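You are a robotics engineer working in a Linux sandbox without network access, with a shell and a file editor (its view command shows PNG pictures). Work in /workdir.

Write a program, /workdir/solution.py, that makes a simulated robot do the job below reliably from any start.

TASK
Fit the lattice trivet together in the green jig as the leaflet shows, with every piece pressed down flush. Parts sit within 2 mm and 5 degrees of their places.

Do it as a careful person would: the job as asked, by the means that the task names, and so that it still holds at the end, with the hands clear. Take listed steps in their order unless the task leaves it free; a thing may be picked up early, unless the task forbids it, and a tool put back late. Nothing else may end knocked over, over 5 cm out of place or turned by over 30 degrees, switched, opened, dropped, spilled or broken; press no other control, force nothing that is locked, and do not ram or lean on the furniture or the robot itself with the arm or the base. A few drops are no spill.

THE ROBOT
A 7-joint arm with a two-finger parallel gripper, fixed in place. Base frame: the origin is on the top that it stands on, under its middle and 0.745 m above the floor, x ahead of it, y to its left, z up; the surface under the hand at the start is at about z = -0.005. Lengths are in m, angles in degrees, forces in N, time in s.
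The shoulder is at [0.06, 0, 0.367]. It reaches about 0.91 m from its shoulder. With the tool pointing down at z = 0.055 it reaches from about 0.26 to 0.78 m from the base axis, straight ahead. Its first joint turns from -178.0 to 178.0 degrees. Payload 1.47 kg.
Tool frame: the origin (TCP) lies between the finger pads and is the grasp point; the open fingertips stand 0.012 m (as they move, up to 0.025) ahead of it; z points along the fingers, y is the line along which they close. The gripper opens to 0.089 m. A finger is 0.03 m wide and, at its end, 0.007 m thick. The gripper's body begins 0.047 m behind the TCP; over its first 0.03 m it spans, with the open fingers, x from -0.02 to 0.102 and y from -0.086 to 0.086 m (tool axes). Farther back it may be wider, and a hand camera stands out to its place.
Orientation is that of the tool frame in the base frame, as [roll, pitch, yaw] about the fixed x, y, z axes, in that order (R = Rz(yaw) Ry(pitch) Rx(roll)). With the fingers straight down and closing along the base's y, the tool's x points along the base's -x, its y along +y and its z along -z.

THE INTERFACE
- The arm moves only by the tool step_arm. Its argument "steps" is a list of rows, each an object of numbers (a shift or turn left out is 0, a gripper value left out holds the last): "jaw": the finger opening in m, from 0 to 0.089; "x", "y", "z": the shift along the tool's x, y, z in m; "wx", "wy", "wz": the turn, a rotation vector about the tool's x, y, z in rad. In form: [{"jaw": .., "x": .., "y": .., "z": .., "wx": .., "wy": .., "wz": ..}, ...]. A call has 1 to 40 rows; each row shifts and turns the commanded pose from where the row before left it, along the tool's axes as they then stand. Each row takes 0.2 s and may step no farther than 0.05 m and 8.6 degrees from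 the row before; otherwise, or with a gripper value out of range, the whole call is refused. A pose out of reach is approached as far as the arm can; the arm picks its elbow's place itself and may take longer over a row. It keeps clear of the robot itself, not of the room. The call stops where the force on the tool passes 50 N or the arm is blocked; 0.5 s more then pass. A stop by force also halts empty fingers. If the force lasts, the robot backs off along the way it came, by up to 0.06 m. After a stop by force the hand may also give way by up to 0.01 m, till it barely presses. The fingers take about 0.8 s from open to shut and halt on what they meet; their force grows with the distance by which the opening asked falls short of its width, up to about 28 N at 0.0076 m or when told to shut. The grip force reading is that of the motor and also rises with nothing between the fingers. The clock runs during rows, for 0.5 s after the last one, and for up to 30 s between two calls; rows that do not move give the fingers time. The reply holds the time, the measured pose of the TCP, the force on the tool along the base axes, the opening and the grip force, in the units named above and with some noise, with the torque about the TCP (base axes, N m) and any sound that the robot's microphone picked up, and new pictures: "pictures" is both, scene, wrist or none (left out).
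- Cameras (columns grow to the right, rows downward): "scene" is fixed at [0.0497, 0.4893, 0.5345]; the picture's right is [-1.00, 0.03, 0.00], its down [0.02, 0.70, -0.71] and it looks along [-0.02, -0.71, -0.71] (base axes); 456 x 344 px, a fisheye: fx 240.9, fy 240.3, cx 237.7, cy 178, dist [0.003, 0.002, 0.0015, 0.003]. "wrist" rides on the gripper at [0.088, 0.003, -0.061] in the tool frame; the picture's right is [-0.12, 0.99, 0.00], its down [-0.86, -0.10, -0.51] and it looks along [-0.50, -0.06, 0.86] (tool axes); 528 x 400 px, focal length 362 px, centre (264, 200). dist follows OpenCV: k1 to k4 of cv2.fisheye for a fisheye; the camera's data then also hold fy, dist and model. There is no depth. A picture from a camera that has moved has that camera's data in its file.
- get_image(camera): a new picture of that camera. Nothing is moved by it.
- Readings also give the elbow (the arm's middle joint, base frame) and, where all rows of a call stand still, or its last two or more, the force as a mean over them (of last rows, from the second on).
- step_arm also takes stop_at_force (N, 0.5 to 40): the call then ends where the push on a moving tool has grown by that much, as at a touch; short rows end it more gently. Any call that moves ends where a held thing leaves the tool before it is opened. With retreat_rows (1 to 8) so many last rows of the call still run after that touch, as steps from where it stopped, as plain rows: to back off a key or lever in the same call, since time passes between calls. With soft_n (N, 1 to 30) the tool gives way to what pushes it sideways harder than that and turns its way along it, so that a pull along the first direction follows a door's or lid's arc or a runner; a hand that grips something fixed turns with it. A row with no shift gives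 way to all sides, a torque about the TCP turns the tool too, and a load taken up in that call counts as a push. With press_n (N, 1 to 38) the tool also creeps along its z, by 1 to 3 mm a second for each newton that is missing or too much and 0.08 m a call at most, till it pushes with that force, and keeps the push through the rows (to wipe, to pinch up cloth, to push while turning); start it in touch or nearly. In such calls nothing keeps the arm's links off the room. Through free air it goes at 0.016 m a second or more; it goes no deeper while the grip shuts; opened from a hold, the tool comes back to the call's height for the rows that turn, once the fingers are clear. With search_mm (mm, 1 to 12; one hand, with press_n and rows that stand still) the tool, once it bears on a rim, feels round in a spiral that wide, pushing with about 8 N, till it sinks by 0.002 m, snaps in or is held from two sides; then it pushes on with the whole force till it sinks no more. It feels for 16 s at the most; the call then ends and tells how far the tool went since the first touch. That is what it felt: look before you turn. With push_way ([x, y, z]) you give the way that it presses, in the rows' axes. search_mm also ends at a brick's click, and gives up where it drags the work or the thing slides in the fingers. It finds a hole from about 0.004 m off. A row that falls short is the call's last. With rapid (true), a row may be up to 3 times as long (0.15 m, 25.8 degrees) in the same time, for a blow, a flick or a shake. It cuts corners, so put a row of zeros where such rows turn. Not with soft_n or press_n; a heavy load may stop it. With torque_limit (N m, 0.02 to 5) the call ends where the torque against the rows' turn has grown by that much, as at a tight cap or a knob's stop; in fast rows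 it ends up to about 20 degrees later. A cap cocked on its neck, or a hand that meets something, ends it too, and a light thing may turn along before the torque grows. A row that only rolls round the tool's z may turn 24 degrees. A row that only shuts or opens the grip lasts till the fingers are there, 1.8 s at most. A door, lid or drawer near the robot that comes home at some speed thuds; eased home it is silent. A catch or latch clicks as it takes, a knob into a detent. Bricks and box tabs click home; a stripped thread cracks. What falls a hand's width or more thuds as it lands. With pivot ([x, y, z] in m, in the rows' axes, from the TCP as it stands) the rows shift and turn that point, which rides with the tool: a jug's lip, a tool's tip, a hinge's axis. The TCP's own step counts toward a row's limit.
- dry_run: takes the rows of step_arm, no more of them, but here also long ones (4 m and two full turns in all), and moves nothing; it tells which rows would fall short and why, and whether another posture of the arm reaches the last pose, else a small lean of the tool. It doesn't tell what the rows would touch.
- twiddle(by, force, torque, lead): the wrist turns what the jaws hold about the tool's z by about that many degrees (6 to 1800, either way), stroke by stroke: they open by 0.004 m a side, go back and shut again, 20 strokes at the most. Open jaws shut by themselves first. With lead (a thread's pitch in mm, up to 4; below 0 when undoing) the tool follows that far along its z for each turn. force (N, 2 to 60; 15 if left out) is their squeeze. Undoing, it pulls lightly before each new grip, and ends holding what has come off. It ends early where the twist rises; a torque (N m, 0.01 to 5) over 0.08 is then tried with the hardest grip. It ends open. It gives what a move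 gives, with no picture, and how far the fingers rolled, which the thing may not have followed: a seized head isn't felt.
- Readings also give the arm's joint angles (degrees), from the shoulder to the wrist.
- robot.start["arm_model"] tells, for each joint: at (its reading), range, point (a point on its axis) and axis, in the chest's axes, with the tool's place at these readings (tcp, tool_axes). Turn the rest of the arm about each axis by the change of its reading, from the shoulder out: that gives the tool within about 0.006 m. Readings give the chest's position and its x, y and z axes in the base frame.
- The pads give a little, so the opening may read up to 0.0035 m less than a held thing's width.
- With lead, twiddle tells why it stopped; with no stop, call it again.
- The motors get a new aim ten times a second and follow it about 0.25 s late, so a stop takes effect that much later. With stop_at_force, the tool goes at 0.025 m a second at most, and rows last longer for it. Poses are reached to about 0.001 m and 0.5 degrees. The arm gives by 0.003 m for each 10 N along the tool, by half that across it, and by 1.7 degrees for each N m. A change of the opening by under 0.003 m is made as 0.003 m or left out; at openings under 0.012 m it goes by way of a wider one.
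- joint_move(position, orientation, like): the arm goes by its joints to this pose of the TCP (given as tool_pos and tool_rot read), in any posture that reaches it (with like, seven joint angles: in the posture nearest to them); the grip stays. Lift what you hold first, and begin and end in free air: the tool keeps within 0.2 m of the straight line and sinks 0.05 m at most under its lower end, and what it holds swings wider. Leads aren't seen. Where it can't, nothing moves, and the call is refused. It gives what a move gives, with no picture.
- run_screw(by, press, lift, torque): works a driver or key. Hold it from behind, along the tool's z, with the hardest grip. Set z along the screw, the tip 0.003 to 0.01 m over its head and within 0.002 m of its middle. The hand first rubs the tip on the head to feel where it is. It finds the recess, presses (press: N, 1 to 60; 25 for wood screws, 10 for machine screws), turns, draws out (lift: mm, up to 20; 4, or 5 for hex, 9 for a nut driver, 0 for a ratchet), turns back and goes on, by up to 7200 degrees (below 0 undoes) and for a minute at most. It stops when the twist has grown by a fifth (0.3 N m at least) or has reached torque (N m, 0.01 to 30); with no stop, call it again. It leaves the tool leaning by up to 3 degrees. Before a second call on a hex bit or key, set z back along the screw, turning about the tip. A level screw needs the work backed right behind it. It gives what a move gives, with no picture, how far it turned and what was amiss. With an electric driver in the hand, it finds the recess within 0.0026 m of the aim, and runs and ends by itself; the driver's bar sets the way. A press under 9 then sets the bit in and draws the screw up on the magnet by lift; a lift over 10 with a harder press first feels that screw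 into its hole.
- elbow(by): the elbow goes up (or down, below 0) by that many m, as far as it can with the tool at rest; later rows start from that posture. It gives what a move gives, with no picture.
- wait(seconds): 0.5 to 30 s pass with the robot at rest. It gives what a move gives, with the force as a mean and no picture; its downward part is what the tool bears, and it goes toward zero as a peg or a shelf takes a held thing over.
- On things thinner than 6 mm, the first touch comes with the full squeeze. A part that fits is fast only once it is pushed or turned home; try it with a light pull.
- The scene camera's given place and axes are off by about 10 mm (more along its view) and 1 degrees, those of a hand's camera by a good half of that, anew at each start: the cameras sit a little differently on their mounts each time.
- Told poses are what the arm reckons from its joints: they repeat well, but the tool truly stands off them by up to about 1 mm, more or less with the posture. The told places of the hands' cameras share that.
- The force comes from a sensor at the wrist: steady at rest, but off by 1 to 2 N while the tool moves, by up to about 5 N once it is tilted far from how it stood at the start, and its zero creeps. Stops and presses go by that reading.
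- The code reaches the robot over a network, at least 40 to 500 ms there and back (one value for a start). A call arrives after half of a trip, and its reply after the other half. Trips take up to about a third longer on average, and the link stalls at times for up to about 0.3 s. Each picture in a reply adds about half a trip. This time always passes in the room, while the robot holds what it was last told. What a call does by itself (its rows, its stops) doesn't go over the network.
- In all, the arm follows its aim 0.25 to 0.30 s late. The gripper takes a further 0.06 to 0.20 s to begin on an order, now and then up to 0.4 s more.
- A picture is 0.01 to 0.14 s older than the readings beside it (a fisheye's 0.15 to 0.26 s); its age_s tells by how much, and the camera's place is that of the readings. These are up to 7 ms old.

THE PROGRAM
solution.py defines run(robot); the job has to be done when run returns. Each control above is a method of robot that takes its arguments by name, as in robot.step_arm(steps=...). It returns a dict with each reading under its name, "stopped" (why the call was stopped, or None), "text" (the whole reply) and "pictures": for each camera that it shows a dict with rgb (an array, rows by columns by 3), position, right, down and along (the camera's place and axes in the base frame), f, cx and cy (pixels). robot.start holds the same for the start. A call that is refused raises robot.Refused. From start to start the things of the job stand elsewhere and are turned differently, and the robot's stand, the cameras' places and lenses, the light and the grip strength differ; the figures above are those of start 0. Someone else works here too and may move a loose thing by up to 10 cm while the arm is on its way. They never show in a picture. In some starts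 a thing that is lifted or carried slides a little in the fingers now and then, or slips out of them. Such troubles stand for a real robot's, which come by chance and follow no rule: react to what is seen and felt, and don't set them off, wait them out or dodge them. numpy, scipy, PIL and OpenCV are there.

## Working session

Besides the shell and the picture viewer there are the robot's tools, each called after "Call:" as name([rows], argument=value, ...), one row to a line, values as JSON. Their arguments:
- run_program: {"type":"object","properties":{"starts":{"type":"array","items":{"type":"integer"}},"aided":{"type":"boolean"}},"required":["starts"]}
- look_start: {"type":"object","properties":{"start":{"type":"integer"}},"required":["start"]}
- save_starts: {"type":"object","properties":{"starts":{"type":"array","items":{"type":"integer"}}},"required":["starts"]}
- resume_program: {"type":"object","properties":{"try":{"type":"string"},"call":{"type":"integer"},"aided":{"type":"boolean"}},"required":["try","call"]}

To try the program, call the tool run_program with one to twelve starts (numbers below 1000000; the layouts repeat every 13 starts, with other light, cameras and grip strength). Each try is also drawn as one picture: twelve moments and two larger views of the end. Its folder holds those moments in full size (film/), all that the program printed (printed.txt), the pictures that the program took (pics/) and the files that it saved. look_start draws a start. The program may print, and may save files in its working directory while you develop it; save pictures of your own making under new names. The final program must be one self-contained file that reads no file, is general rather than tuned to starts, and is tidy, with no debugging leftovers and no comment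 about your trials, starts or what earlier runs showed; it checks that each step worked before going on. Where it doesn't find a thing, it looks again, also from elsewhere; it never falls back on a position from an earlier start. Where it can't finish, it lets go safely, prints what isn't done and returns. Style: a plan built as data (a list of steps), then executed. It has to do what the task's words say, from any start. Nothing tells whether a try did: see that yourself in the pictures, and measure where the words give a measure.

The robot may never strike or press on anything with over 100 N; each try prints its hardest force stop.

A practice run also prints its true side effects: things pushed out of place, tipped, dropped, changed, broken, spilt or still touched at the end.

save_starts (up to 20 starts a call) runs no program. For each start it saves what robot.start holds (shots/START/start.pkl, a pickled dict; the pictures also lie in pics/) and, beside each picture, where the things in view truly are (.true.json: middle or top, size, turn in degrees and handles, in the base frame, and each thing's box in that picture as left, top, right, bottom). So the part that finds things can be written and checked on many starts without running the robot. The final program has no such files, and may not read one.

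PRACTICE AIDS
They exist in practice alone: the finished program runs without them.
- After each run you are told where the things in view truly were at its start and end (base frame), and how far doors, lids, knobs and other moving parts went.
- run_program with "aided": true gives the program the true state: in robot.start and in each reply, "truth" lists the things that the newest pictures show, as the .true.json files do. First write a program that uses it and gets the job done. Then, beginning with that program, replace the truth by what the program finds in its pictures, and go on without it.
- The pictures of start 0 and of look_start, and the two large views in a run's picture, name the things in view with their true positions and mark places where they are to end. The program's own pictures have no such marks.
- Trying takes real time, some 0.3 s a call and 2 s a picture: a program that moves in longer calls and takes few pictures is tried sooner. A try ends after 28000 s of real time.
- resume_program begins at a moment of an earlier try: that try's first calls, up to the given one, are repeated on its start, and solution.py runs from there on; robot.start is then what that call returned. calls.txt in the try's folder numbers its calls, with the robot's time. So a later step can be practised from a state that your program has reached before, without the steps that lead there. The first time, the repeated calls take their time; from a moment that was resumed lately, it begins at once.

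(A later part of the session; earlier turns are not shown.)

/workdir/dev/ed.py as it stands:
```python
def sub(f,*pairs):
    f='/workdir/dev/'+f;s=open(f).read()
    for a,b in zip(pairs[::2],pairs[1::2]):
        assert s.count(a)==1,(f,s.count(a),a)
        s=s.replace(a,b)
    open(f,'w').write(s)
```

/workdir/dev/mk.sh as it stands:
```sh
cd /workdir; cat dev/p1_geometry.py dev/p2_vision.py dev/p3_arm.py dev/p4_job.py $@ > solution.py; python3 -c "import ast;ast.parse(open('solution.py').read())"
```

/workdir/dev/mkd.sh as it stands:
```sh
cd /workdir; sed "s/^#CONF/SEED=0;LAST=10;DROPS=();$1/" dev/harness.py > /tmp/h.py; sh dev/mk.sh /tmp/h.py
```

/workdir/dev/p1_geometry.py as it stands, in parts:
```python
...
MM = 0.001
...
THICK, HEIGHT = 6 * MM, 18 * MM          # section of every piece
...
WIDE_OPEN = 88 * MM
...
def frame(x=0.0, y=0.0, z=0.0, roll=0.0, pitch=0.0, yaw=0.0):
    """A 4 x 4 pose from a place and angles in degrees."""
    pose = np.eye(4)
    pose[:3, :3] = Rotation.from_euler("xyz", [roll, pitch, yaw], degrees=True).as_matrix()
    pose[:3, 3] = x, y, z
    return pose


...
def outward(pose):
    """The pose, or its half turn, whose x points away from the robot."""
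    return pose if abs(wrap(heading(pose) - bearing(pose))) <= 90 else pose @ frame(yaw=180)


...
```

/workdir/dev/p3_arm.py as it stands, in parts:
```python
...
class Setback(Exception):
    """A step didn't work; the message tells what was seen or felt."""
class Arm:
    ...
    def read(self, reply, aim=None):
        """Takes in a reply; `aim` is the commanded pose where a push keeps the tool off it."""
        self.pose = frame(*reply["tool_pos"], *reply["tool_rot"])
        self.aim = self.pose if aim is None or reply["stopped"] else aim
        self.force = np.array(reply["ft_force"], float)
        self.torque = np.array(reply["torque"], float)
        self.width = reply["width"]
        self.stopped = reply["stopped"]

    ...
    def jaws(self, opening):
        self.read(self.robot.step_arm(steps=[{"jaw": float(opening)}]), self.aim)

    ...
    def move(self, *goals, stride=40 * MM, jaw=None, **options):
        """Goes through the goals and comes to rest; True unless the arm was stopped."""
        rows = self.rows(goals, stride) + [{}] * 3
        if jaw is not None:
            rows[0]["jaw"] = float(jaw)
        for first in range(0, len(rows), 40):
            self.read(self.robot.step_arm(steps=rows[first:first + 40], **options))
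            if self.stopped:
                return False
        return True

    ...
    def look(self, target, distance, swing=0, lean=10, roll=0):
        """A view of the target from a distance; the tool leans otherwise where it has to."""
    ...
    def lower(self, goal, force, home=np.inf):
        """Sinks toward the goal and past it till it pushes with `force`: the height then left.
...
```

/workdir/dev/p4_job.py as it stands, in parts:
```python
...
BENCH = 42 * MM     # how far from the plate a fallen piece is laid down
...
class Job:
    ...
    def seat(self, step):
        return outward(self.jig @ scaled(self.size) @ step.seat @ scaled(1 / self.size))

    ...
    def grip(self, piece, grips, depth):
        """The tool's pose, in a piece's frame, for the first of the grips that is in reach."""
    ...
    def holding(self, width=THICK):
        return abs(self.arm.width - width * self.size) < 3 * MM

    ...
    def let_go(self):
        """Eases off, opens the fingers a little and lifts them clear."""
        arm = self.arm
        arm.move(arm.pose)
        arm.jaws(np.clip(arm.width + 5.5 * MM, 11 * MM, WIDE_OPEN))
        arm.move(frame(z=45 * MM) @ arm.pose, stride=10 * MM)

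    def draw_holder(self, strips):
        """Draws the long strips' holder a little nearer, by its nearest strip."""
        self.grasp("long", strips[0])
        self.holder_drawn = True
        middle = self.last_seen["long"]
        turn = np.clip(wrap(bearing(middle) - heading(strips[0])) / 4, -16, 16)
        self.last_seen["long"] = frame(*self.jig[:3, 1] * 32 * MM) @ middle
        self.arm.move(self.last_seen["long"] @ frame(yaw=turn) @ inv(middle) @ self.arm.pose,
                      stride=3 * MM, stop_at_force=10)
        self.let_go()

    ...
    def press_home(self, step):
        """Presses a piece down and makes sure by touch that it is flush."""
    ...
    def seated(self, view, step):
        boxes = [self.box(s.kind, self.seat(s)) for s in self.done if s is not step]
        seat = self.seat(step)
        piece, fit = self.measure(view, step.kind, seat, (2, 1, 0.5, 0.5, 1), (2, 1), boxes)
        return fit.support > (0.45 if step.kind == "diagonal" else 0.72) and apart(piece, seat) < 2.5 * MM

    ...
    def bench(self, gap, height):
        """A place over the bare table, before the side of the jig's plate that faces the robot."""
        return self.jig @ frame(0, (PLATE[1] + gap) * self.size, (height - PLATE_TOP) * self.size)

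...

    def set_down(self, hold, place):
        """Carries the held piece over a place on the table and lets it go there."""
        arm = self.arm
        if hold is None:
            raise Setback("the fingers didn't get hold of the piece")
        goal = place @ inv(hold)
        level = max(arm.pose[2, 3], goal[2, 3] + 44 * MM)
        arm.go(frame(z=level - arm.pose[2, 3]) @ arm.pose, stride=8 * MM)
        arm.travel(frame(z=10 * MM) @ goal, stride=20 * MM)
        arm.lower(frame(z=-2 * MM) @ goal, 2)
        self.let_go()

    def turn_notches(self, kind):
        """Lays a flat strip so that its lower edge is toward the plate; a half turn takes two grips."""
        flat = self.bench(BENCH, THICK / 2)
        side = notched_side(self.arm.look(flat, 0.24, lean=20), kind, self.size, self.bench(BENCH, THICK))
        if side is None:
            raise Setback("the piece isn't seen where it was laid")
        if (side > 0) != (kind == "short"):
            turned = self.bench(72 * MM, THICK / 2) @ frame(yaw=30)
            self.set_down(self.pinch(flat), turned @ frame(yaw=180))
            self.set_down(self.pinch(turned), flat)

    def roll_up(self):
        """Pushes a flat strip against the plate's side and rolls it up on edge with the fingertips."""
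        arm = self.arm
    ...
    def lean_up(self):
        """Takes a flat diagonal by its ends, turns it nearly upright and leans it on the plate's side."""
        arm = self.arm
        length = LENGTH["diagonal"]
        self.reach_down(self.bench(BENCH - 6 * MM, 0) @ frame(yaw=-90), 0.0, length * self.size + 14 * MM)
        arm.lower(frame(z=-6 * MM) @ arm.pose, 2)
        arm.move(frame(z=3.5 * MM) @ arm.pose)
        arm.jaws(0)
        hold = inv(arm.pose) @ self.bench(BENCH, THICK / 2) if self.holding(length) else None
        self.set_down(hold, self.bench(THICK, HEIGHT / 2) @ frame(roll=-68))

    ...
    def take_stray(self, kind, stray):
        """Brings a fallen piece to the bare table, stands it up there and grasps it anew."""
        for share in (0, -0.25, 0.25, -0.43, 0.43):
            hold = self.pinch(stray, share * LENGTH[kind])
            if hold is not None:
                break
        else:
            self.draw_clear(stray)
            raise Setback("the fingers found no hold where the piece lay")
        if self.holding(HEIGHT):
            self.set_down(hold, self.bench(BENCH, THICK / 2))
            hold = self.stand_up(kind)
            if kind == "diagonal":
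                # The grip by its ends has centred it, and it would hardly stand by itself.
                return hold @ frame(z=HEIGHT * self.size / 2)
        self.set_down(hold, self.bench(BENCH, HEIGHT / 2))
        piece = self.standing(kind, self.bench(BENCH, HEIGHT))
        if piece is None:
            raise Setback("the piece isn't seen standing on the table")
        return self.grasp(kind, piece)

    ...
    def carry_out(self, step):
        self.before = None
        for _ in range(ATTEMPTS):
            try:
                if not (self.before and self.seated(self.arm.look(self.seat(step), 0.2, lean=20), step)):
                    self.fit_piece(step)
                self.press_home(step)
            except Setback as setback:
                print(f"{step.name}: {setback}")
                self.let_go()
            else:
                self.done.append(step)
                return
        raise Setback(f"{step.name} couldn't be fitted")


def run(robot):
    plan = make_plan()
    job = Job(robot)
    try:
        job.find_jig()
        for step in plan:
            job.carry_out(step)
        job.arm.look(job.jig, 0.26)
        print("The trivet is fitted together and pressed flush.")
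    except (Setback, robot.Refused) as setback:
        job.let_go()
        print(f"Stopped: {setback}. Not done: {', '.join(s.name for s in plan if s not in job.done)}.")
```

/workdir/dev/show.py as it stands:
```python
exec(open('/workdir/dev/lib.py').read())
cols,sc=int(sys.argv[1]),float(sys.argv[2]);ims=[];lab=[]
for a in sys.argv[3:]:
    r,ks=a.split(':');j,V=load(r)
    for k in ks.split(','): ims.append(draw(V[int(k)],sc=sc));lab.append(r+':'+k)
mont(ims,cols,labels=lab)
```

```bash
cd /workdir && python3 - <<'E'
exec(open('/workdir/dev/ed.py').read())
sub('p3_arm.py','''        self.width = reply["width"]
''','''        self.width, self.squeeze = reply["width"], reply["grip_force"]
''')
sub('p4_job.py','''        return abs(self.arm.width - width * self.size) < 3 * MM''','''        return abs(self.arm.width - width * self.size) < 3 * MM and self.arm.squeeze > 5''',
'''length * self.size + 14 * MM)
        arm.lower(frame(z=-6 * MM) @ arm.pose, 2)
        arm.move(frame(z=3.5 * MM) @ arm.pose)
        arm.jaws(0)
''','''length * self.size + 18 * MM)
        # The fingers lengthen as they shut, and they hold the low ends only with their tips on the table.
        for lift, room in ((3 * MM, 10 * MM), (3 * MM, 3 * MM), (0.3 * MM, -3 * MM)):
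            arm.lower(frame(z=-8 * MM) @ arm.pose, 2)
            arm.move(frame(z=lift) @ arm.pose)
            arm.jaws(length * self.size + room)
''',
'''    def set_down(self, hold, place):
        """Carries the held piece over a place on the table and lets it go there."""
''','''    def bring_down(self, hold, place):
        """Carries the held piece over a place and sinks it till it touches the table."""
''',
'''        arm.lower(frame(z=-2 * MM) @ goal, 2)
        self.let_go()
''','''        arm.lower(frame(z=-2 * MM) @ goal, 2)

    def set_down(self, hold, place):
        self.bring_down(hold, place)
        self.let_go()

    def grip_deeper(self, hold):
        """Stands a diagonal on the table, and steadies it with the fingers while they take a new grip."""
        arm = self.arm
        self.bring_down(hold, self.bench(BENCH, HEIGHT / 2))
        top = outward(self.bench(BENCH, HEIGHT))
        arm.jaws(11 * MM)
        arm.move(frame(z=-3 * MM) @ arm.pose)
        arm.jaws(0)
        return inv(arm.pose) @ top
''',
'''                # The grip by its ends has centred it, and it would hardly stand by itself.
                return hold @ frame(z=HEIGHT * self.size / 2)
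''','''                return self.grip_deeper(hold)
''',
'''    def draw_holder(''','''    def back_off(self):
        """Puts down what the fingers still hold, and lifts them clear."""
        if self.holding() or self.holding(HEIGHT):
            self.arm.move(frame(z=-0.1) @ self.arm.pose, stride=3 * MM, stop_at_force=3)
        self.let_go()

    def draw_holder(''',
'''                print(f"{step.name}: {setback}")
                self.let_go()
''','''                print(f"{step.name}: {setback}")
                self.back_off()
''',
'''        raise Setback(f"{step.name} couldn't be fitted")
''','''        raise Setback(f"{step.name} couldn't be fitted")

    def inspect(self):
        """Looks at the whole trivet; pieces that seem amiss are pressed and looked at once more."""
        view = self.arm.look(self.jig, 0.26)
        for step in [step for step in self.done if not self.seated(view, step)]:
            self.done.remove(step)
            self.press_home(step)
            if not self.seated(self.arm.look(self.seat(step), 0.2, lean=20), step):
                raise Setback(f"{step.name} isn't seen in its place")
            self.done.append(step)
''',
'''        job.arm.look(job.jig, 0.26)
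''','''        job.inspect()
''',
'''        job.let_go()
''','''        job.back_off()
''')
sub('p4_job.py',"        top = outward(self.bench(BENCH, HEIGHT))\n","","return inv(arm.pose) @ top","return inv(arm.pose) @ self.bench(BENCH, HEIGHT)")
sub('p3_arm.py','steps=[{"jaw": float(opening)}]','steps=[{"jaw": float(min(opening, WIDE_OPEN))}]','rows[0]["jaw"] = float(jaw)','rows[0]["jaw"] = float(min(jaw, WIDE_OPEN))')
sub('p4_job.py','arm.jaws(np.clip(arm.width + 5.5 * MM, 11 * MM, WIDE_OPEN))','arm.jaws(max(arm.width + 5.5 * MM, 11 * MM))')
E
sh dev/mkd.sh pass
```

```text
(no output)
```

Call:
run_program(starts=[104,105,106,107,108,109,110,111,112,113,114,115], aided=true)

```text
start 104: the program ran to its end; ended at 834 s after 682 calls; force stops 0; side effects: none; picture: runs/045_start104/film.png
truly, at the start (base frame, m): short trivet strip middle [0.699, -0.149, 0.014], turned -158.0 degrees; long trivet strip middle [0.712, -0.344, 0.014], turned 11.0 degrees; short trivet strip middle [0.716, -0.191, 0.014], turned -158.0 degrees; long trivet strip middle [0.72, -0.389, 0.014], turned 11.0 degrees; short trivet strip middle [0.71, -0.243, 0.014], turned -157.0 degrees; long trivet strip middle [0.729, -0.434, 0.014], turned 11.0 degrees; pale diagonal middle [0.311, -0.247, 0.014], turned -9.0 degrees; pale diagonal middle [0.303, -0.292, 0.014], turned -9.0 degrees; pale diagonal middle [0.296, -0.337, 0.014], turned -11.0 degrees; pale diagonal middle [0.289, -0.382, 0.014], turned 172.0 degrees; diagonal holder middle [0.3, -0.315, 0.003], turned 171.0 degrees; short strip holder middle [0.716, -0.191, 0.003], turned -158.0 degrees
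truly, at the end (base frame, m): short trivet strip middle [0.435, -0.351, 0.017], turned 94.0 degrees; long trivet strip middle [0.488, -0.348, 0.017], turned 4.0 degrees; short trivet strip middle [0.488, -0.348, 0.017], turned 94.0 degrees; long trivet strip middle [0.491, -0.401, 0.017], turned 4.0 degrees; short trivet strip middle [0.541, -0.345, 0.017], turned 94.0 degrees; long trivet strip middle [0.484, -0.295, 0.017], turned 4.0 degrees; pale diagonal middle [0.513, -0.32, 0.017], turned -41.0 degrees; pale diagonal middle [0.516, -0.373, 0.017], turned 48.0 degrees; pale diagonal middle [0.463, -0.377, 0.017], turned -41.0 degrees; pale diagonal middle [0.46, -0.323, 0.017], turned -131.0 degrees; leaflet middle [0.437, -0.553, 0.118], turned -175.0 degrees; diagonal holder middle [0.3, -0.315, 0.003], turned 171.0 degrees; long strip holder middle [0.717, -0.358, 0.003], turned -180.0 degrees; short strip holder middle [0.716, -0.191, 0.003], turned -158.0 degrees
The trivet is fitted together and pressed flush.

start 105: the program ran to its end; ended at 68 s after 47 calls; force stops 0; side effects: none; picture: runs/045_start105/film.png
truly, at the start (base frame, m): short trivet strip middle [0.649, -0.16, 0.012], turned 166.0 degrees; short trivet strip middle [0.638, -0.204, 0.012], turned 166.0 degrees; short trivet strip middle [0.627, -0.249, 0.012], turned 166.0 degrees; pale diagonal middle [0.263, -0.15, 0.012], turned -10.0 degrees; pale diagonal middle [0.255, -0.195, 0.012], turned -10.0 degrees; pale diagonal middle [0.247, -0.24, 0.012], turned -10.0 degrees; pale diagonal middle [0.24, -0.286, 0.012], turned -10.0 degrees; short strip holder middle [0.638, -0.204, 0.0], turned 166.0 degrees
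truly, at the end (base frame, m): short trivet strip middle [0.649, -0.16, 0.012], turned 166.0 degrees; short trivet strip middle [0.638, -0.204, 0.012], turned 166.0 degrees; short trivet strip middle [0.627, -0.249, 0.012], turned 166.0 degrees; pale diagonal middle [0.263, -0.15, 0.012], turned -10.0 degrees; pale diagonal middle [0.255, -0.195, 0.012], turned -10.0 degrees; pale diagonal middle [0.247, -0.24, 0.012], turned -10.0 degrees; pale diagonal middle [0.24, -0.286, 0.012], turned -10.0 degrees
Stopped: the green jig wasn't found. Not done: short strip 1, short strip 2, short strip 3, long strip 1, long strip 2, long strip 3, diagonal 1, diagonal 2, diagonal 3, diagonal 4.

start 106: the program ran to its end; ended at 922 s after 645 calls; force stops 0; side effects: none; picture: runs/045_start106/film.png
truly, at the start (base frame, m): short trivet strip middle [0.691, -0.203, 0.014], turned 180.0 degrees; long trivet strip middle [0.622, -0.462, 0.014], turned 21.0 degrees; short trivet strip middle [0.691, -0.249, 0.014], turned 180.0 degrees; long trivet strip middle [0.638, -0.504, 0.014], turned 21.0 degrees; short trivet strip middle [0.69, -0.294, 0.014], turned 180.0 degrees; long trivet strip middle [0.654, -0.547, 0.014], turned 21.0 degrees; pale diagonal middle [0.163, -0.265, 0.014], turned 21.0 degrees; pale diagonal middle [0.179, -0.308, 0.014], turned 21.0 degrees; pale diagonal middle [0.195, -0.351, 0.014], turned 21.0 degrees; pale diagonal middle [0.211, -0.394, 0.014], turned 21.0 degrees; short strip holder middle [0.691, -0.249, 0.002], turned 180.0 degrees; diagonal holder middle [0.187, -0.33, 0.002], turned -159.0 degrees; long strip holder middle [0.638, -0.504, 0.002], turned -159.0 degrees
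truly, at the end (base frame, m): short trivet strip middle [0.375, -0.414, 0.016], turned 84.0 degrees; long trivet strip middle [0.427, -0.419, 0.016], turned -6.0 degrees; short trivet strip middle [0.427, -0.419, 0.016], turned 84.0 degrees; long trivet strip middle [0.422, -0.472, 0.016], turned -6.0 degrees; short trivet strip middle [0.48, -0.425, 0.016], turned 84.0 degrees; long trivet strip middle [0.433, -0.367, 0.016], turned -6.0 degrees; pale diagonal middle [0.451, -0.449, 0.016], turned 39.0 degrees; pale diagonal middle [0.457, -0.396, 0.016], turned -52.0 degrees; pale diagonal middle [0.398, -0.443, 0.016], turned -51.0 degrees; pale diagonal middle [0.404, -0.39, 0.016], turned -141.0 degrees; long strip holder middle [0.634, -0.474, 0.002], turned -174.0 degrees; leaflet middle [0.233, -0.612, 0.126], turned 172.0 degrees; diagonal holder middle [0.187, -0.33, 0.002], turned -159.0 degrees; short strip holder middle [0.691, -0.249, 0.002], turned 180.0 degrees
The trivet is fitted together and pressed flush.

start 107: the program ran to its end; ended at 1212 s after 820 calls; force stops 0; side effects: none; picture: runs/045_start107/film.png
truly, at the start (base frame, m): short trivet strip middle [0.6, -0.118, 0.018], turned 164.0 degrees; long trivet strip middle [0.678, -0.414, 0.018], turned 6.0 degrees; short trivet strip middle [0.588, -0.16, 0.018], turned 164.0 degrees; long trivet strip middle [0.683, -0.458, 0.018], turned 6.0 degrees; short trivet strip middle [0.576, -0.203, 0.018], turned 164.0 degrees; long trivet strip middle [0.688, -0.502, 0.018], turned 6.0 degrees; pale diagonal middle [0.254, -0.306, 0.018], turned -47.0 degrees; pale diagonal middle [0.222, -0.336, 0.018], turned -47.0 degrees; pale diagonal middle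 [0.19, -0.367, 0.018], turned -47.0 degrees; pale diagonal middle [0.158, -0.397, 0.018], turned -47.0 degrees; diagonal holder middle [0.206, -0.351, 0.008], turned 133.0 degrees; short strip holder middle [0.588, -0.16, 0.008], turned 164.0 degrees; leaflet middle [0.334, -0.598, 0.127], turned -178.0 degrees
truly, at the end (base frame, m): short trivet strip middle [0.408, -0.391, 0.02], turned 89.0 degrees; long trivet strip middle [0.459, -0.393, 0.02], turned -1.0 degrees; short trivet strip middle [0.459, -0.392, 0.02], turned -91.0 degrees; long trivet strip middle [0.458, -0.443, 0.02], turned -1.0 degrees; short trivet strip middle [0.51, -0.393, 0.02], turned 89.0 degrees; long trivet strip middle [0.46, -0.342, 0.02], turned -1.0 degrees; pale diagonal middle [0.484, -0.418, 0.02], turned 44.0 degrees; pale diagonal middle [0.485, -0.368, 0.02], turned -47.0 degrees; pale diagonal middle [0.433, -0.418, 0.02], turned -46.0 degrees; pale diagonal middle [0.434, -0.366, 0.02], turned 44.0 degrees; leaflet middle [0.334, -0.598, 0.127], turned -178.0 degrees; long strip holder middle [0.682, -0.426, 0.008], turned 176.0 degrees; diagonal holder middle [0.207, -0.351, 0.008], turned 134.0 degrees; short strip holder middle [0.588, -0.161, 0.008], turned 165.0 degrees
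short strip 2: the arm stopped: stopped in row 14: the held thing left the tool; the commanded pose is now the measured one
short strip 3: the arm stopped: stopped in row 8: the held thing left the tool; the commanded pose is now the measured one
The trivet is fitted together and pressed flush.

start 108: the program ran to its end; ended at 741 s after 574 calls; force stops 2, the hardest at 50 N; side effects: none; picture: runs/045_start108/film.png
truly, at the start (base frame, m): short trivet strip middle [0.163, 0.613, 0.017], turned -76.0 degrees; long trivet strip middle [0.406, 0.678, 0.017], turned 77.0 degrees; short trivet strip middle [0.205, 0.623, 0.017], turned -76.0 degrees; long trivet strip middle [0.448, 0.668, 0.017], turned 77.0 degrees; short trivet strip middle [0.247, 0.633, 0.017], turned -76.0 degrees; long trivet strip middle [0.49, 0.658, 0.017], turned 77.0 degrees; pale diagonal middle [0.188, 0.207, 0.017], turned 76.0 degrees; pale diagonal middle [0.23, 0.197, 0.017], turned 76.0 degrees; pale diagonal middle [0.272, 0.187, 0.017], turned 76.0 degrees; pale diagonal middle [0.314, 0.177, 0.017], turned 76.0 degrees; short strip holder middle [0.205, 0.623, 0.007], turned -76.0 degrees; diagonal holder middle [0.251, 0.192, 0.007], turned -104.0 degrees; long strip holder middle [0.448, 0.668, 0.007], turned -103.0 degrees
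truly, at the end (base frame, m): short trivet strip middle [0.365, 0.355, 0.019], turned 177.0 degrees; long trivet strip middle [0.368, 0.405, 0.019], turned 87.0 degrees; short trivet strip middle [0.368, 0.405, 0.019], turned 177.0 degrees; long trivet strip middle [0.418, 0.403, 0.019], turned 87.0 degrees; short trivet strip middle [0.37, 0.455, 0.019], turned 177.0 degrees; long trivet strip middle [0.318, 0.407, 0.019], turned 87.0 degrees; pale diagonal middle [0.188, 0.207, 0.017], turned 76.0 degrees; pale diagonal middle [0.23, 0.197, 0.017], turned 76.0 degrees; pale diagonal middle [0.272, 0.187, 0.017], turned 76.0 degrees; pale diagonal middle [0.314, 0.177, 0.017], turned 76.0 degrees; diagonal holder middle [0.251, 0.192, 0.007], turned -104.0 degrees; worn sleeve middle [0.28, -0.054, 0.036], turned -135.0 degrees; leaflet middle [0.576, 0.354, 0.122], turned -96.0 degrees; drum washer middle [0.247, -0.231, 0.124], turned -93.0 degrees
diagonal 1: the arm fell short of its goal
diagonal 1: the arm fell short of its goal
diagonal 1: the arm fell short of its goal
diagonal 1: the arm fell short of its goal
diagonal 1: the arm fell short of its goal
diagonal 1: the arm fell short of its goal
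diagonal 1: the arm fell short of its goal
diagonal 1: the arm fell short of its goal
Stopped: diagonal 1 couldn't be fitted. Not done: diagonal 1, diagonal 2, diagonal 3, diagonal 4.

start 109: the program ran to its end; ended at 860 s after 609 calls; force stops 0; side effects: none; picture: runs/045_start109/film.png
truly, at the start (base frame, m): short trivet strip middle [0.602, -0.087, 0.014], turned -157.0 degrees; long trivet strip middle [0.729, -0.269, 0.014], turned 3.0 degrees; short trivet strip middle [0.608, -0.132, 0.014], turned -157.0 degrees; long trivet strip middle [0.732, -0.311, 0.014], turned 3.0 degrees; short trivet strip middle [0.635, -0.165, 0.014], turned -157.0 degrees; long trivet strip middle [0.734, -0.354, 0.014], turned 3.0 degrees; pale diagonal middle [0.247, -0.259, 0.014], turned -4.0 degrees; pale diagonal middle [0.244, -0.302, 0.014], turned -4.0 degrees; pale diagonal middle [0.241, -0.344, 0.014], turned -4.0 degrees; pale diagonal middle [0.238, -0.387, 0.014], turned -4.0 degrees; leaflet middle [0.426, -0.55, 0.126], turned -177.0 degrees; diagonal holder middle [0.243, -0.323, 0.003], turned 176.0 degrees; short strip holder middle [0.618, -0.126, 0.003], turned -157.0 degrees
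truly, at the end (base frame, m): short trivet strip middle [0.45, -0.335, 0.015], turned 96.0 degrees; long trivet strip middle [0.499, -0.33, 0.015], turned 6.0 degrees; short trivet strip middle [0.499, -0.33, 0.015], turned 96.0 degrees; long trivet strip middle [0.504, -0.379, 0.015], turned 6.0 degrees; short trivet strip middle [0.548, -0.324, 0.015], turned 96.0 degrees; long trivet strip middle [0.494, -0.281, 0.015], turned 6.0 degrees; pale diagonal middle [0.521, -0.302, 0.015], turned -39.0 degrees; pale diagonal middle [0.526, -0.351, 0.015], turned 52.0 degrees; pale diagonal middle [0.477, -0.357, 0.015], turned -38.0 degrees; pale diagonal middle [0.472, -0.308, 0.015], turned 51.0 degrees; leaflet middle [0.426, -0.55, 0.126], turned -177.0 degrees; diagonal holder middle [0.243, -0.323, 0.003], turned 176.0 degrees; short strip holder middle [0.618, -0.125, 0.003], turned -157.0 degrees; long strip holder middle [0.732, -0.309, 0.003], turned -177.0 degrees
The trivet is fitted together and pressed flush.

start 110: the program ran to its end; ended at 80 s after 47 calls; force stops 0; side effects: none; picture: runs/045_start110/film.png
truly, at the start (base frame, m): short trivet strip middle [0.594, -0.237, 0.012], turned -161.0 degrees; long trivet strip middle [0.656, -0.481, 0.012], turned -9.0 degrees; short trivet strip middle [0.609, -0.282, 0.012], turned -161.0 degrees; long trivet strip middle [0.648, -0.528, 0.012], turned -9.0 degrees; short trivet strip middle [0.625, -0.327, 0.012], turned -161.0 degrees; long trivet strip middle [0.64, -0.575, 0.012], turned -9.0 degrees; pale diagonal middle [0.188, -0.278, 0.012], turned 171.0 degrees; pale diagonal middle [0.182, -0.325, 0.012], turned -8.0 degrees; pale diagonal middle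 [0.176, -0.372, 0.012], turned -8.0 degrees; pale diagonal middle [0.169, -0.419, 0.012], turned -8.0 degrees; short strip holder middle [0.609, -0.282, 0.0], turned -161.0 degrees
truly, at the end (base frame, m): short trivet strip middle [0.594, -0.237, 0.012], turned -161.0 degrees; long trivet strip middle [0.656, -0.481, 0.012], turned -9.0 degrees; short trivet strip middle [0.609, -0.282, 0.012], turned -161.0 degrees; long trivet strip middle [0.648, -0.528, 0.012], turned -9.0 degrees; short trivet strip middle [0.625, -0.327, 0.012], turned -161.0 degrees; long trivet strip middle [0.64, -0.575, 0.012], turned -9.0 degrees; pale diagonal middle [0.188, -0.278, 0.012], turned 171.0 degrees; pale diagonal middle [0.182, -0.325, 0.012], turned -8.0 degrees; pale diagonal middle [0.176, -0.372, 0.012], turned -8.0 degrees; pale diagonal middle [0.169, -0.419, 0.012], turned -8.0 degrees
Stopped: the green jig wasn't found. Not done: short strip 1, short strip 2, short strip 3, long strip 1, long strip 2, long strip 3, diagonal 1, diagonal 2, diagonal 3, diagonal 4.

start 111: the program ran to its end; ended at 779 s after 617 calls; force stops 0; side effects: none; picture: runs/045_start111/film.png
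truly, at the start (base frame, m): short trivet strip middle [0.572, 0.397, 0.011], turned -171.0 degrees; long trivet strip middle [0.816, 0.203, 0.011], turned 14.0 degrees; short trivet strip middle [0.578, 0.355, 0.011], turned -171.0 degrees; long trivet strip middle [0.826, 0.163, 0.011], turned 14.0 degrees; short trivet strip middle [0.584, 0.314, 0.011], turned -171.0 degrees; long trivet strip middle [0.837, 0.122, 0.011], turned 14.0 degrees; pale diagonal middle [0.318, 0.121, 0.011], turned 36.0 degrees; pale diagonal middle [0.342, 0.087, 0.011], turned 36.0 degrees; pale diagonal middle [0.367, 0.053, 0.011], turned 36.0 degrees; pale diagonal middle [0.391, 0.019, 0.011], turned 36.0 degrees
truly, at the end (base frame, m): short trivet strip middle [0.655, 0.099, 0.013], turned 130.0 degrees; long trivet strip middle [0.618, 0.068, 0.013], turned 40.0 degrees; short trivet strip middle [0.618, 0.068, 0.013], turned 130.0 degrees; long trivet strip middle [0.649, 0.031, 0.013], turned 40.0 degrees; short trivet strip middle [0.581, 0.037, 0.013], turned 130.0 degrees; long trivet strip middle [0.587, 0.105, 0.013], turned 40.0 degrees; pale diagonal middle [0.652, 0.065, 0.013], turned 85.0 degrees; pale diagonal middle [0.621, 0.103, 0.013], turned -5.0 degrees; pale diagonal middle [0.615, 0.034, 0.013], turned -5.0 degrees; pale diagonal middle [0.584, 0.071, 0.013], turned 85.0 degrees; leaflet middle [0.7, -0.143, 0.118], turned -144.0 degrees; long strip holder middle [0.826, 0.162, 0.001], turned -166.0 degrees; diagonal holder middle [0.355, 0.07, 0.001], turned -144.0 degrees; short strip holder middle [0.578, 0.355, 0.001], turned -171.0 degrees; worn sleeve middle [0.248, -0.13, 0.03], turned -167.0 degrees
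The trivet is fitted together and pressed flush.

start 112: the program ran to its end; ended at 68 s after 45 calls; force stops 0; side effects: none; picture: runs/045_start112/film.png
truly, at the start (base frame, m): short trivet strip middle [0.731, -0.035, 0.014], turned 171.0 degrees; long trivet strip middle [0.776, -0.272, 0.014], turned -11.0 degrees; short trivet strip middle [0.715, -0.078, 0.014], turned 171.0 degrees; long trivet strip middle [0.767, -0.315, 0.014], turned -11.0 degrees; short trivet strip middle [0.709, -0.121, 0.014], turned 171.0 degrees; long trivet strip middle [0.758, -0.358, 0.014], turned -11.0 degrees; pale diagonal middle [0.277, -0.113, 0.014], turned -14.0 degrees; pale diagonal middle [0.266, -0.156, 0.014], turned -14.0 degrees; pale diagonal middle [0.256, -0.199, 0.014], turned -14.0 degrees; pale diagonal middle [0.245, -0.242, 0.014], turned -14.0 degrees; short strip holder middle [0.715, -0.078, 0.004], turned 171.0 degrees
truly, at the end (base frame, m): short trivet strip middle [0.731, -0.035, 0.014], turned 171.0 degrees; long trivet strip middle [0.776, -0.272, 0.014], turned -11.0 degrees; short trivet strip middle [0.715, -0.078, 0.014], turned 171.0 degrees; long trivet strip middle [0.767, -0.315, 0.014], turned -11.0 degrees; short trivet strip middle [0.709, -0.121, 0.014], turned 171.0 degrees; long trivet strip middle [0.758, -0.358, 0.014], turned -11.0 degrees; pale diagonal middle [0.277, -0.113, 0.014], turned -14.0 degrees; pale diagonal middle [0.266, -0.156, 0.014], turned -14.0 degrees; pale diagonal middle [0.256, -0.199, 0.014], turned -14.0 degrees; pale diagonal middle [0.245, -0.242, 0.014], turned -14.0 degrees
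Stopped: the green jig wasn't found. Not done: short strip 1, short strip 2, short strip 3, long strip 1, long strip 2, long strip 3, diagonal 1, diagonal 2, diagonal 3, diagonal 4.

start 113: the program ran to its end; ended at 78 s after 43 calls; force stops 0; side effects: none; picture: runs/045_start113/film.png
truly, at the start (base frame, m): short trivet strip middle [0.694, -0.119, 0.014], turned 168.0 degrees; long trivet strip middle [0.698, -0.373, 0.014], turned -9.0 degrees; short trivet strip middle [0.685, -0.161, 0.014], turned 168.0 degrees; long trivet strip middle [0.692, -0.416, 0.014], turned -9.0 degrees; short trivet strip middle [0.67, -0.202, 0.014], turned 168.0 degrees; long trivet strip middle [0.685, -0.458, 0.014], turned -9.0 degrees; pale diagonal middle [0.247, -0.228, 0.014], turned -38.0 degrees; pale diagonal middle [0.221, -0.262, 0.014], turned -38.0 degrees; short strip holder middle [0.685, -0.161, 0.004], turned 168.0 degrees
truly, at the end (base frame, m): short trivet strip middle [0.694, -0.119, 0.014], turned 168.0 degrees; long trivet strip middle [0.698, -0.373, 0.014], turned -9.0 degrees; short trivet strip middle [0.685, -0.161, 0.014], turned 168.0 degrees; long trivet strip middle [0.692, -0.416, 0.014], turned -9.0 degrees; short trivet strip middle [0.67, -0.202, 0.014], turned 168.0 degrees; long trivet strip middle [0.685, -0.458, 0.014], turned -9.0 degrees; pale diagonal middle [0.247, -0.228, 0.014], turned -38.0 degrees; pale diagonal middle [0.221, -0.262, 0.014], turned -38.0 degrees
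Stopped: the green jig wasn't found. Not done: short strip 1, short strip 2, short strip 3, long strip 1, long strip 2, long strip 3, diagonal 1, diagonal 2, diagonal 3, diagonal 4.

start 114: the program ran to its end; ended at 956 s after 645 calls; force stops 0; side effects: none; picture: runs/045_start114/film.png
truly, at the start (base frame, m): short trivet strip middle [0.612, -0.088, 0.016], turned -150.0 degrees; long trivet strip middle [0.764, -0.341, 0.016], turned -6.0 degrees; short trivet strip middle [0.635, -0.129, 0.016], turned -150.0 degrees; long trivet strip middle [0.759, -0.387, 0.016], turned -6.0 degrees; short trivet strip middle [0.658, -0.169, 0.016], turned -150.0 degrees; long trivet strip middle [0.755, -0.433, 0.016], turned -6.0 degrees; pale diagonal middle [0.317, -0.115, 0.016], turned -4.0 degrees; pale diagonal middle [0.314, -0.161, 0.016], turned -3.0 degrees; pale diagonal middle [0.31, -0.207, 0.016], turned -4.0 degrees; pale diagonal middle [0.307, -0.253, 0.016], turned -4.0 degrees; short strip holder middle [0.635, -0.129, 0.005], turned -150.0 degrees; diagonal holder middle [0.312, -0.184, 0.005], turned 176.0 degrees
truly, at the end (base frame, m): short trivet strip middle [0.44, -0.349, 0.018], turned 92.0 degrees; long trivet strip middle [0.494, -0.347, 0.018], turned 2.0 degrees; short trivet strip middle [0.494, -0.347, 0.018], turned 92.0 degrees; long trivet strip middle [0.495, -0.4, 0.018], turned 2.0 degrees; short trivet strip middle [0.547, -0.345, 0.018], turned 92.0 degrees; long trivet strip middle [0.492, -0.294, 0.018], turned 2.0 degrees; pale diagonal middle [0.521, -0.373, 0.018], turned 47.0 degrees; pale diagonal middle [0.52, -0.319, 0.018], turned -43.0 degrees; pale diagonal middle [0.468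, -0.375, 0.018], turned -43.0 degrees; pale diagonal middle [0.466, -0.321, 0.018], turned 47.0 degrees; leaflet middle [0.386, -0.545, 0.12], turned 176.0 degrees; diagonal holder middle [0.312, -0.185, 0.005], turned 176.0 degrees; short strip holder middle [0.635, -0.129, 0.005], turned -150.0 degrees; long strip holder middle [0.761, -0.356, 0.005], turned 169.0 degrees
The trivet is fitted together and pressed flush.

start 115: the program ran to its end; ended at 1065 s after 753 calls; force stops 1, the hardest at 50 N; side effects: none; picture: runs/045_start115/film.png
truly, at the start (base frame, m): short trivet strip middle [0.69, -0.039, 0.015], turned 161.0 degrees; long trivet strip middle [0.732, -0.312, 0.015], turned 20.0 degrees; short trivet strip middle [0.675, -0.083, 0.015], turned 161.0 degrees; long trivet strip middle [0.748, -0.355, 0.015], turned 20.0 degrees; short trivet strip middle [0.652, -0.123, 0.015], turned 162.0 degrees; long trivet strip middle [0.764, -0.398, 0.015], turned 20.0 degrees; pale diagonal middle [0.263, -0.281, 0.015], turned 7.0 degrees; pale diagonal middle [0.269, -0.326, 0.015], turned 7.0 degrees; pale diagonal middle [0.275, -0.372, 0.015], turned 7.0 degrees; pale diagonal middle [0.28, -0.418, 0.015], turned 7.0 degrees
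truly, at the end (base frame, m): short trivet strip middle [0.552, -0.315, 0.017], turned 96.0 degrees; long trivet strip middle [0.499, -0.322, 0.017], turned 6.0 degrees; short trivet strip middle [0.499, -0.321, 0.017], turned 96.0 degrees; long trivet strip middle [0.505, -0.374, 0.017], turned 6.0 degrees; short trivet strip middle [0.446, -0.327, 0.017], turned 97.0 degrees; long trivet strip middle [0.493, -0.269, 0.017], turned 6.0 degrees; pale diagonal middle [0.528, -0.345, 0.017], turned 51.0 degrees; pale diagonal middle [0.523, -0.292, 0.017], turned -39.0 degrees; pale diagonal middle [0.475, -0.351, 0.017], turned -38.0 degrees; pale diagonal middle [0.47, -0.298, 0.017], turned 51.0 degrees; leaflet middle [0.469, -0.549, 0.123], turned -173.0 degrees; diagonal holder middle [0.272, -0.349, 0.004], turned -173.0 degrees; long strip holder middle [0.742, -0.324, 0.004], turned -172.0 degrees; short strip holder middle [0.676, -0.083, 0.004], turned 161.0 degrees
long strip 2: the arm stopped: stopped in row 6: the held thing left the tool; the commanded pose is now the measured one
The trivet is fitted together and pressed flush.
```

```bash
cd /workdir && for s in 105 110; do grep -v END runs/045_start$s/out.txt | head -24 | paste - - | cut -c1-150; done; grep -c joint_move runs/045_start105/calls.txt; sed -n '/===== diagonal 1/,$p' runs/045_start108/out.txt | grep -v measure | head -16 | cut -c1-150; grep -B2 '50 N' runs/045_start{108,115}/out.txt | cut -c1-150
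```

```text
 view 0 call 4 t 6.6 [11.1, -50.1, 0.2, 165.1, 0.7, 20.0, -0.7]	  spot 0.25 [721.4 503.3   7.5]
 view 1 call 7 t 10.8 [11.1, -50.1, 0.2, 165.1, 0.7, 20.0, -0.7]	  spot 0.25 [721.4 503.3   7.5]
 view 2 call 12 t 17.2 [50.5, -50.2, 1.1, 165.1, 1.9, 20.0, -1.2]	  spot 0.29 [608.  677.1   7.5]
 view 3 call 17 t 23.6 [90.5, -50.2, 1.1, 165.2, 1.2, 20.0, -0.7]	  spot 0.42 [-225.6  756.     7.5]
 view 4 call 22 t 30.7 [11.3, -50.2, 0.0, 165.1, 0.0, 20.1, -0.1]	  spot 0.24 [721.2 503.2   7.5]
 view 5 call 25 t 34.9 [11.3, -50.2, 0.0, 165.1, 0.0, 20.1, -0.1]	  spot 0.24 [721.2 503.2   7.5]
 view 6 call 30 t 43.2 [-108.0, -50.2, -0.9, 165.0, -1.2, 20.3, 0.4]	  spot 0.45 [-417.3 -265.9    7.5]
 view 7 call 33 t 47.3 [-108.0, -50.2, -0.9, 165.0, -1.2, 20.3, 0.4]	  spot 0.45 [-421.3 -261.9    7.5]
 view 8 call 37 t 57.7 [50.4, -50.3, 1.2, 165.0, 2.1, 20.4, -1.3]	  spot 0.30 [607.7 672.8   7.5]
 view 9 call 40 t 61.8 [50.4, -50.3, 1.2, 165.0, 2.1, 20.4, -1.3]	  spot 0.29 [607.7 672.8   7.5]
Stopped: the green jig wasn't found. Not done: short strip 1, short strip 2, short strip 3, long strip 1, long strip 2, long strip 3, diagonal 1, diag
 view 0 call 4 t 6.7 [-5.2, -50.2, 0.1, 165.1, 0.4, 20.2, -0.4]	  spot 0.24 [767.6 313.4   7.5]
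 view 1 call 7 t 11.6 [-5.2, -50.2, 0.1, 165.1, 0.4, 20.2, -0.4]	  spot 0.25 [767.6 313.4   7.5]
 view 2 call 12 t 19.0 [34.8, -50.2, -0.1, 165.1, 0.2, 20.3, -0.3]	  spot 0.24 [736.  552.8   7.5]
 view 3 call 17 t 26.5 [74.5, -50.2, 0.4, 165.2, 0.0, 20.1, 0.4]	  spot 0.31 [-141.5  758.8    7.5]
 view 4 call 21 t 33.8 [-5.1, -50.2, 0.0, 165.2, -0.1, 19.9, 0.1]	  spot 0.25 [1011.7  -38.4    7.5]
 view 5 call 24 t 38.7 [-5.1, -50.2, 0.0, 165.2, -0.1, 19.9, 0.1]	  spot 0.25 [767.7 317.6   7.5]
 view 6 call 29 t 47.6 [-124.3, -50.2, -1.2, 165.1, -1.2, 20.0, 0.4]	  spot 0.44 [-463.7 -239.3    7.5]
 view 7 call 32 t 52.5 [-124.3, -50.2, -1.2, 165.1, -1.2, 20.0, 0.4]	  spot 0.44 [-463.7 -239.3    7.5]
 view 8 call 36 t 64.5 [35.1, -50.3, -0.3, 165.0, -1.1, 20.4, 1.2]	  spot 0.24 [748.  532.4   7.5]
 view 9 call 41 t 72.8 [113.8, -50.2, 1.4, 165.2, 2.7, 19.8, -1.6]	  spot 0.48 [-312.5  766.     7.5]
Stopped: the green jig wasn't found. Not done: short strip 1, short strip 2, short strip 3, long strip 1, long strip 2, long strip 3, diagonal 1, diag
6
===== diagonal 1 call 377
 view 51 call 382 t 483.0 [66.0, 14.0, 2.6, 98.8, -0.5, 47.3, 0.1]
 view 52 call 387 t 489.2 [41.3, -51.0, 0.3, 153.9, 0.7, 62.1, -1.2]
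 view 53 call 391 t 494.4 [16.6, -43.5, 33.5, 174.1, 36.4, 39.2, -24.5]
 view 54 call 395 t 500.0 [120.8, -41.7, -7.1, 151.8, -43.7, 75.7, 66.4]
 view 55 call 399 t 505.7 [-7.5, -48.6, -1.0, 159.0, 42.3, 76.0, -70.6]
 view 56 call 404 t 511.1 [50.1, 1.4, 6.4, 103.9, -0.1, 74.6, 0.0]
   !! 405 out of reach, approached as far as the arm can: row 11 (row 11: the arm would meet the robot's body; short by 
diagonal 1: the arm fell short of its goal
 view 57 call 413 t 524.5 [15.4, -39.2, 36.0, 169.4, 32.8, 43.3, -23.3]
 view 58 call 417 t 530.2 [120.9, -41.8, -7.2, 151.8, -43.7, 75.7, 66.5]
 view 59 call 421 t 535.9 [-7.5, -48.7, -0.9, 159.0, 42.2, 76.1, -70.5]
 view 60 call 426 t 541.3 [50.2, 1.7, 6.3, 103.4, -0.2, 75.1, -0.1]
   !! 427 out of reach, approached as far as the arm can: row 11 (row 11: the arm would meet the robot's body; short by 
diagonal 1: the arm fell short of its goal
 view 61 call 435 t 554.6 [15.4, -39.1, 35.8, 169.4, 32.7, 43.5, -23.5]
runs/045_start108/out.txt-  pressF 20 [-2.8 -3.  21.6]
runs/045_start108/out.txt-  press 20 0.2 call 251
runs/045_start108/out.txt:   !! 253 stopped in row 5: the force on the tool passed its limit at 50 N (the readings are from after the stop); the c
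--
runs/045_start108/out.txt-  pressF 20 [-3.3 -3.9 21.3]
runs/045_start108/out.txt-  press 20 0.1 call 313
runs/045_start108/out.txt:   !! 315 stopped in row 6: the force on the tool passed its limit at 50 N (the readings are from after the stop); the c
--
runs/045_start115/out.txt- view 21 call 130 t 191.4 [-23.2, 37.0, -13.6, 109.9, 14.4, 35.0, 37.1]
runs/045_start115/out.txt-  measure seated short [ 0.34  0.05 -0.19 -0.24  0.2 ] sup 0.97 ends 0.97 n 112 TRUE [ 0.2  0.1 -0.1] yaw 0 tilt 0
runs/045_start115/out.txt:   !! 134 stopped in row 2: the force on the tool passed its limit at 50 N (the readings are from after the stop); the c
```

```bash
cd /workdir && ls -d runs/*start4 runs/*start17 2>/dev/null| tr '\n' ' '; for r in $(ls -d runs/*_start4); do [ -f $r/out.txt ] && grep -q 'diagonal 1 call' $r/out.txt && { echo $r; sed -n '/===== diagonal 1/,$p' $r/out.txt | grep -v 'measure\|END' | head -12 | cut -c1-140; }; done; python3 dev/show.py 3 0.9 045_start108:52,53,56
```

```text
runs/006_start4 runs/018_start4 runs/020_start4 runs/021_start4 runs/022_start4 runs/023_start4 runs/024_start4 runs/025_start4 runs/026_start4 runs/033_start4 runs/034_start4 runs/041_start4 runs/026_start4
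===== diagonal 1 call 309
 view 50 call 312 t 461.3 [99.1, 22.7, -40.1, 91.3, 20.3, 52.3, -14.7]
 view 51 call 315 t 467.6 [75.8, -66.7, -27.9, 155.9, -33.6, 69.8, 24.2]
 view 52 call 318 t 472.5 [75.7, -44.9, -47.6, 169.4, -46.8, 43.6, 28.1]
   !! 319 out of reach, approached as far as the arm can: row 9 (row 9: the arm would meet the robot's body; short by 0.
diagonal 1: the arm fell short of its goal
 view 53 call 325 t 484.5 [76.9, -48.5, -45.7, 171.6, -47.0, 45.5, 28.3]
   !! 326 out of reach, approached as far as the arm can: row 8 (row 8: the arm would meet the robot's body; short by 0.
diagonal 1: the arm fell short of its goal
 view 54 call 332 t 496.3 [79.0, -49.2, -47.8, 171.1, -48.8, 46.7, 29.2]
   !! 333 out of reach, approached as far as the arm can: row 8 (row 8: the arm would meet the robot's body; short by 0.
diagonal 1: the arm fell short of its goal
runs/033_start4
===== diagonal 1 call 601
 view 76 call 604 t 930.4 [97.5, 22.5, -38.5, 91.0, 20.2, 52.4, -14.8]
 view 77 call 607 t 936.4 [79.4, -54.8, -31.4, 148.7, -31.5, 68.4, 22.9]
 view 78 call 610 t 941.5 [74.2, -44.0, -46.0, 169.5, -45.2, 43.0, 27.4]
   !! 611 out of reach, approached as far as the arm can: row 9 (row 9: the arm would meet the robot's body; short by 0.
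diagonal 1: the arm fell short of its goal
 view 79 call 617 t 953.5 [81.3, -52.1, -50.6, 170.9, -51.7, 49.4, 31.4]
   !! 618 out of reach, approached as far as the arm can: row 8 (row 8: the arm would meet the robot's body; short by 0.
diagonal 1: the arm fell short of its goal
 view 80 call 624 t 965.5 [85.9, -56.2, -55.0, 170.3, -56.9, 53.8, 35.3]
   !! 625 out of reach, approached as far as the arm can: row 8 (row 8: the arm would meet the robot's body; short by 0.
diagonal 1: the arm fell short of its goal
```

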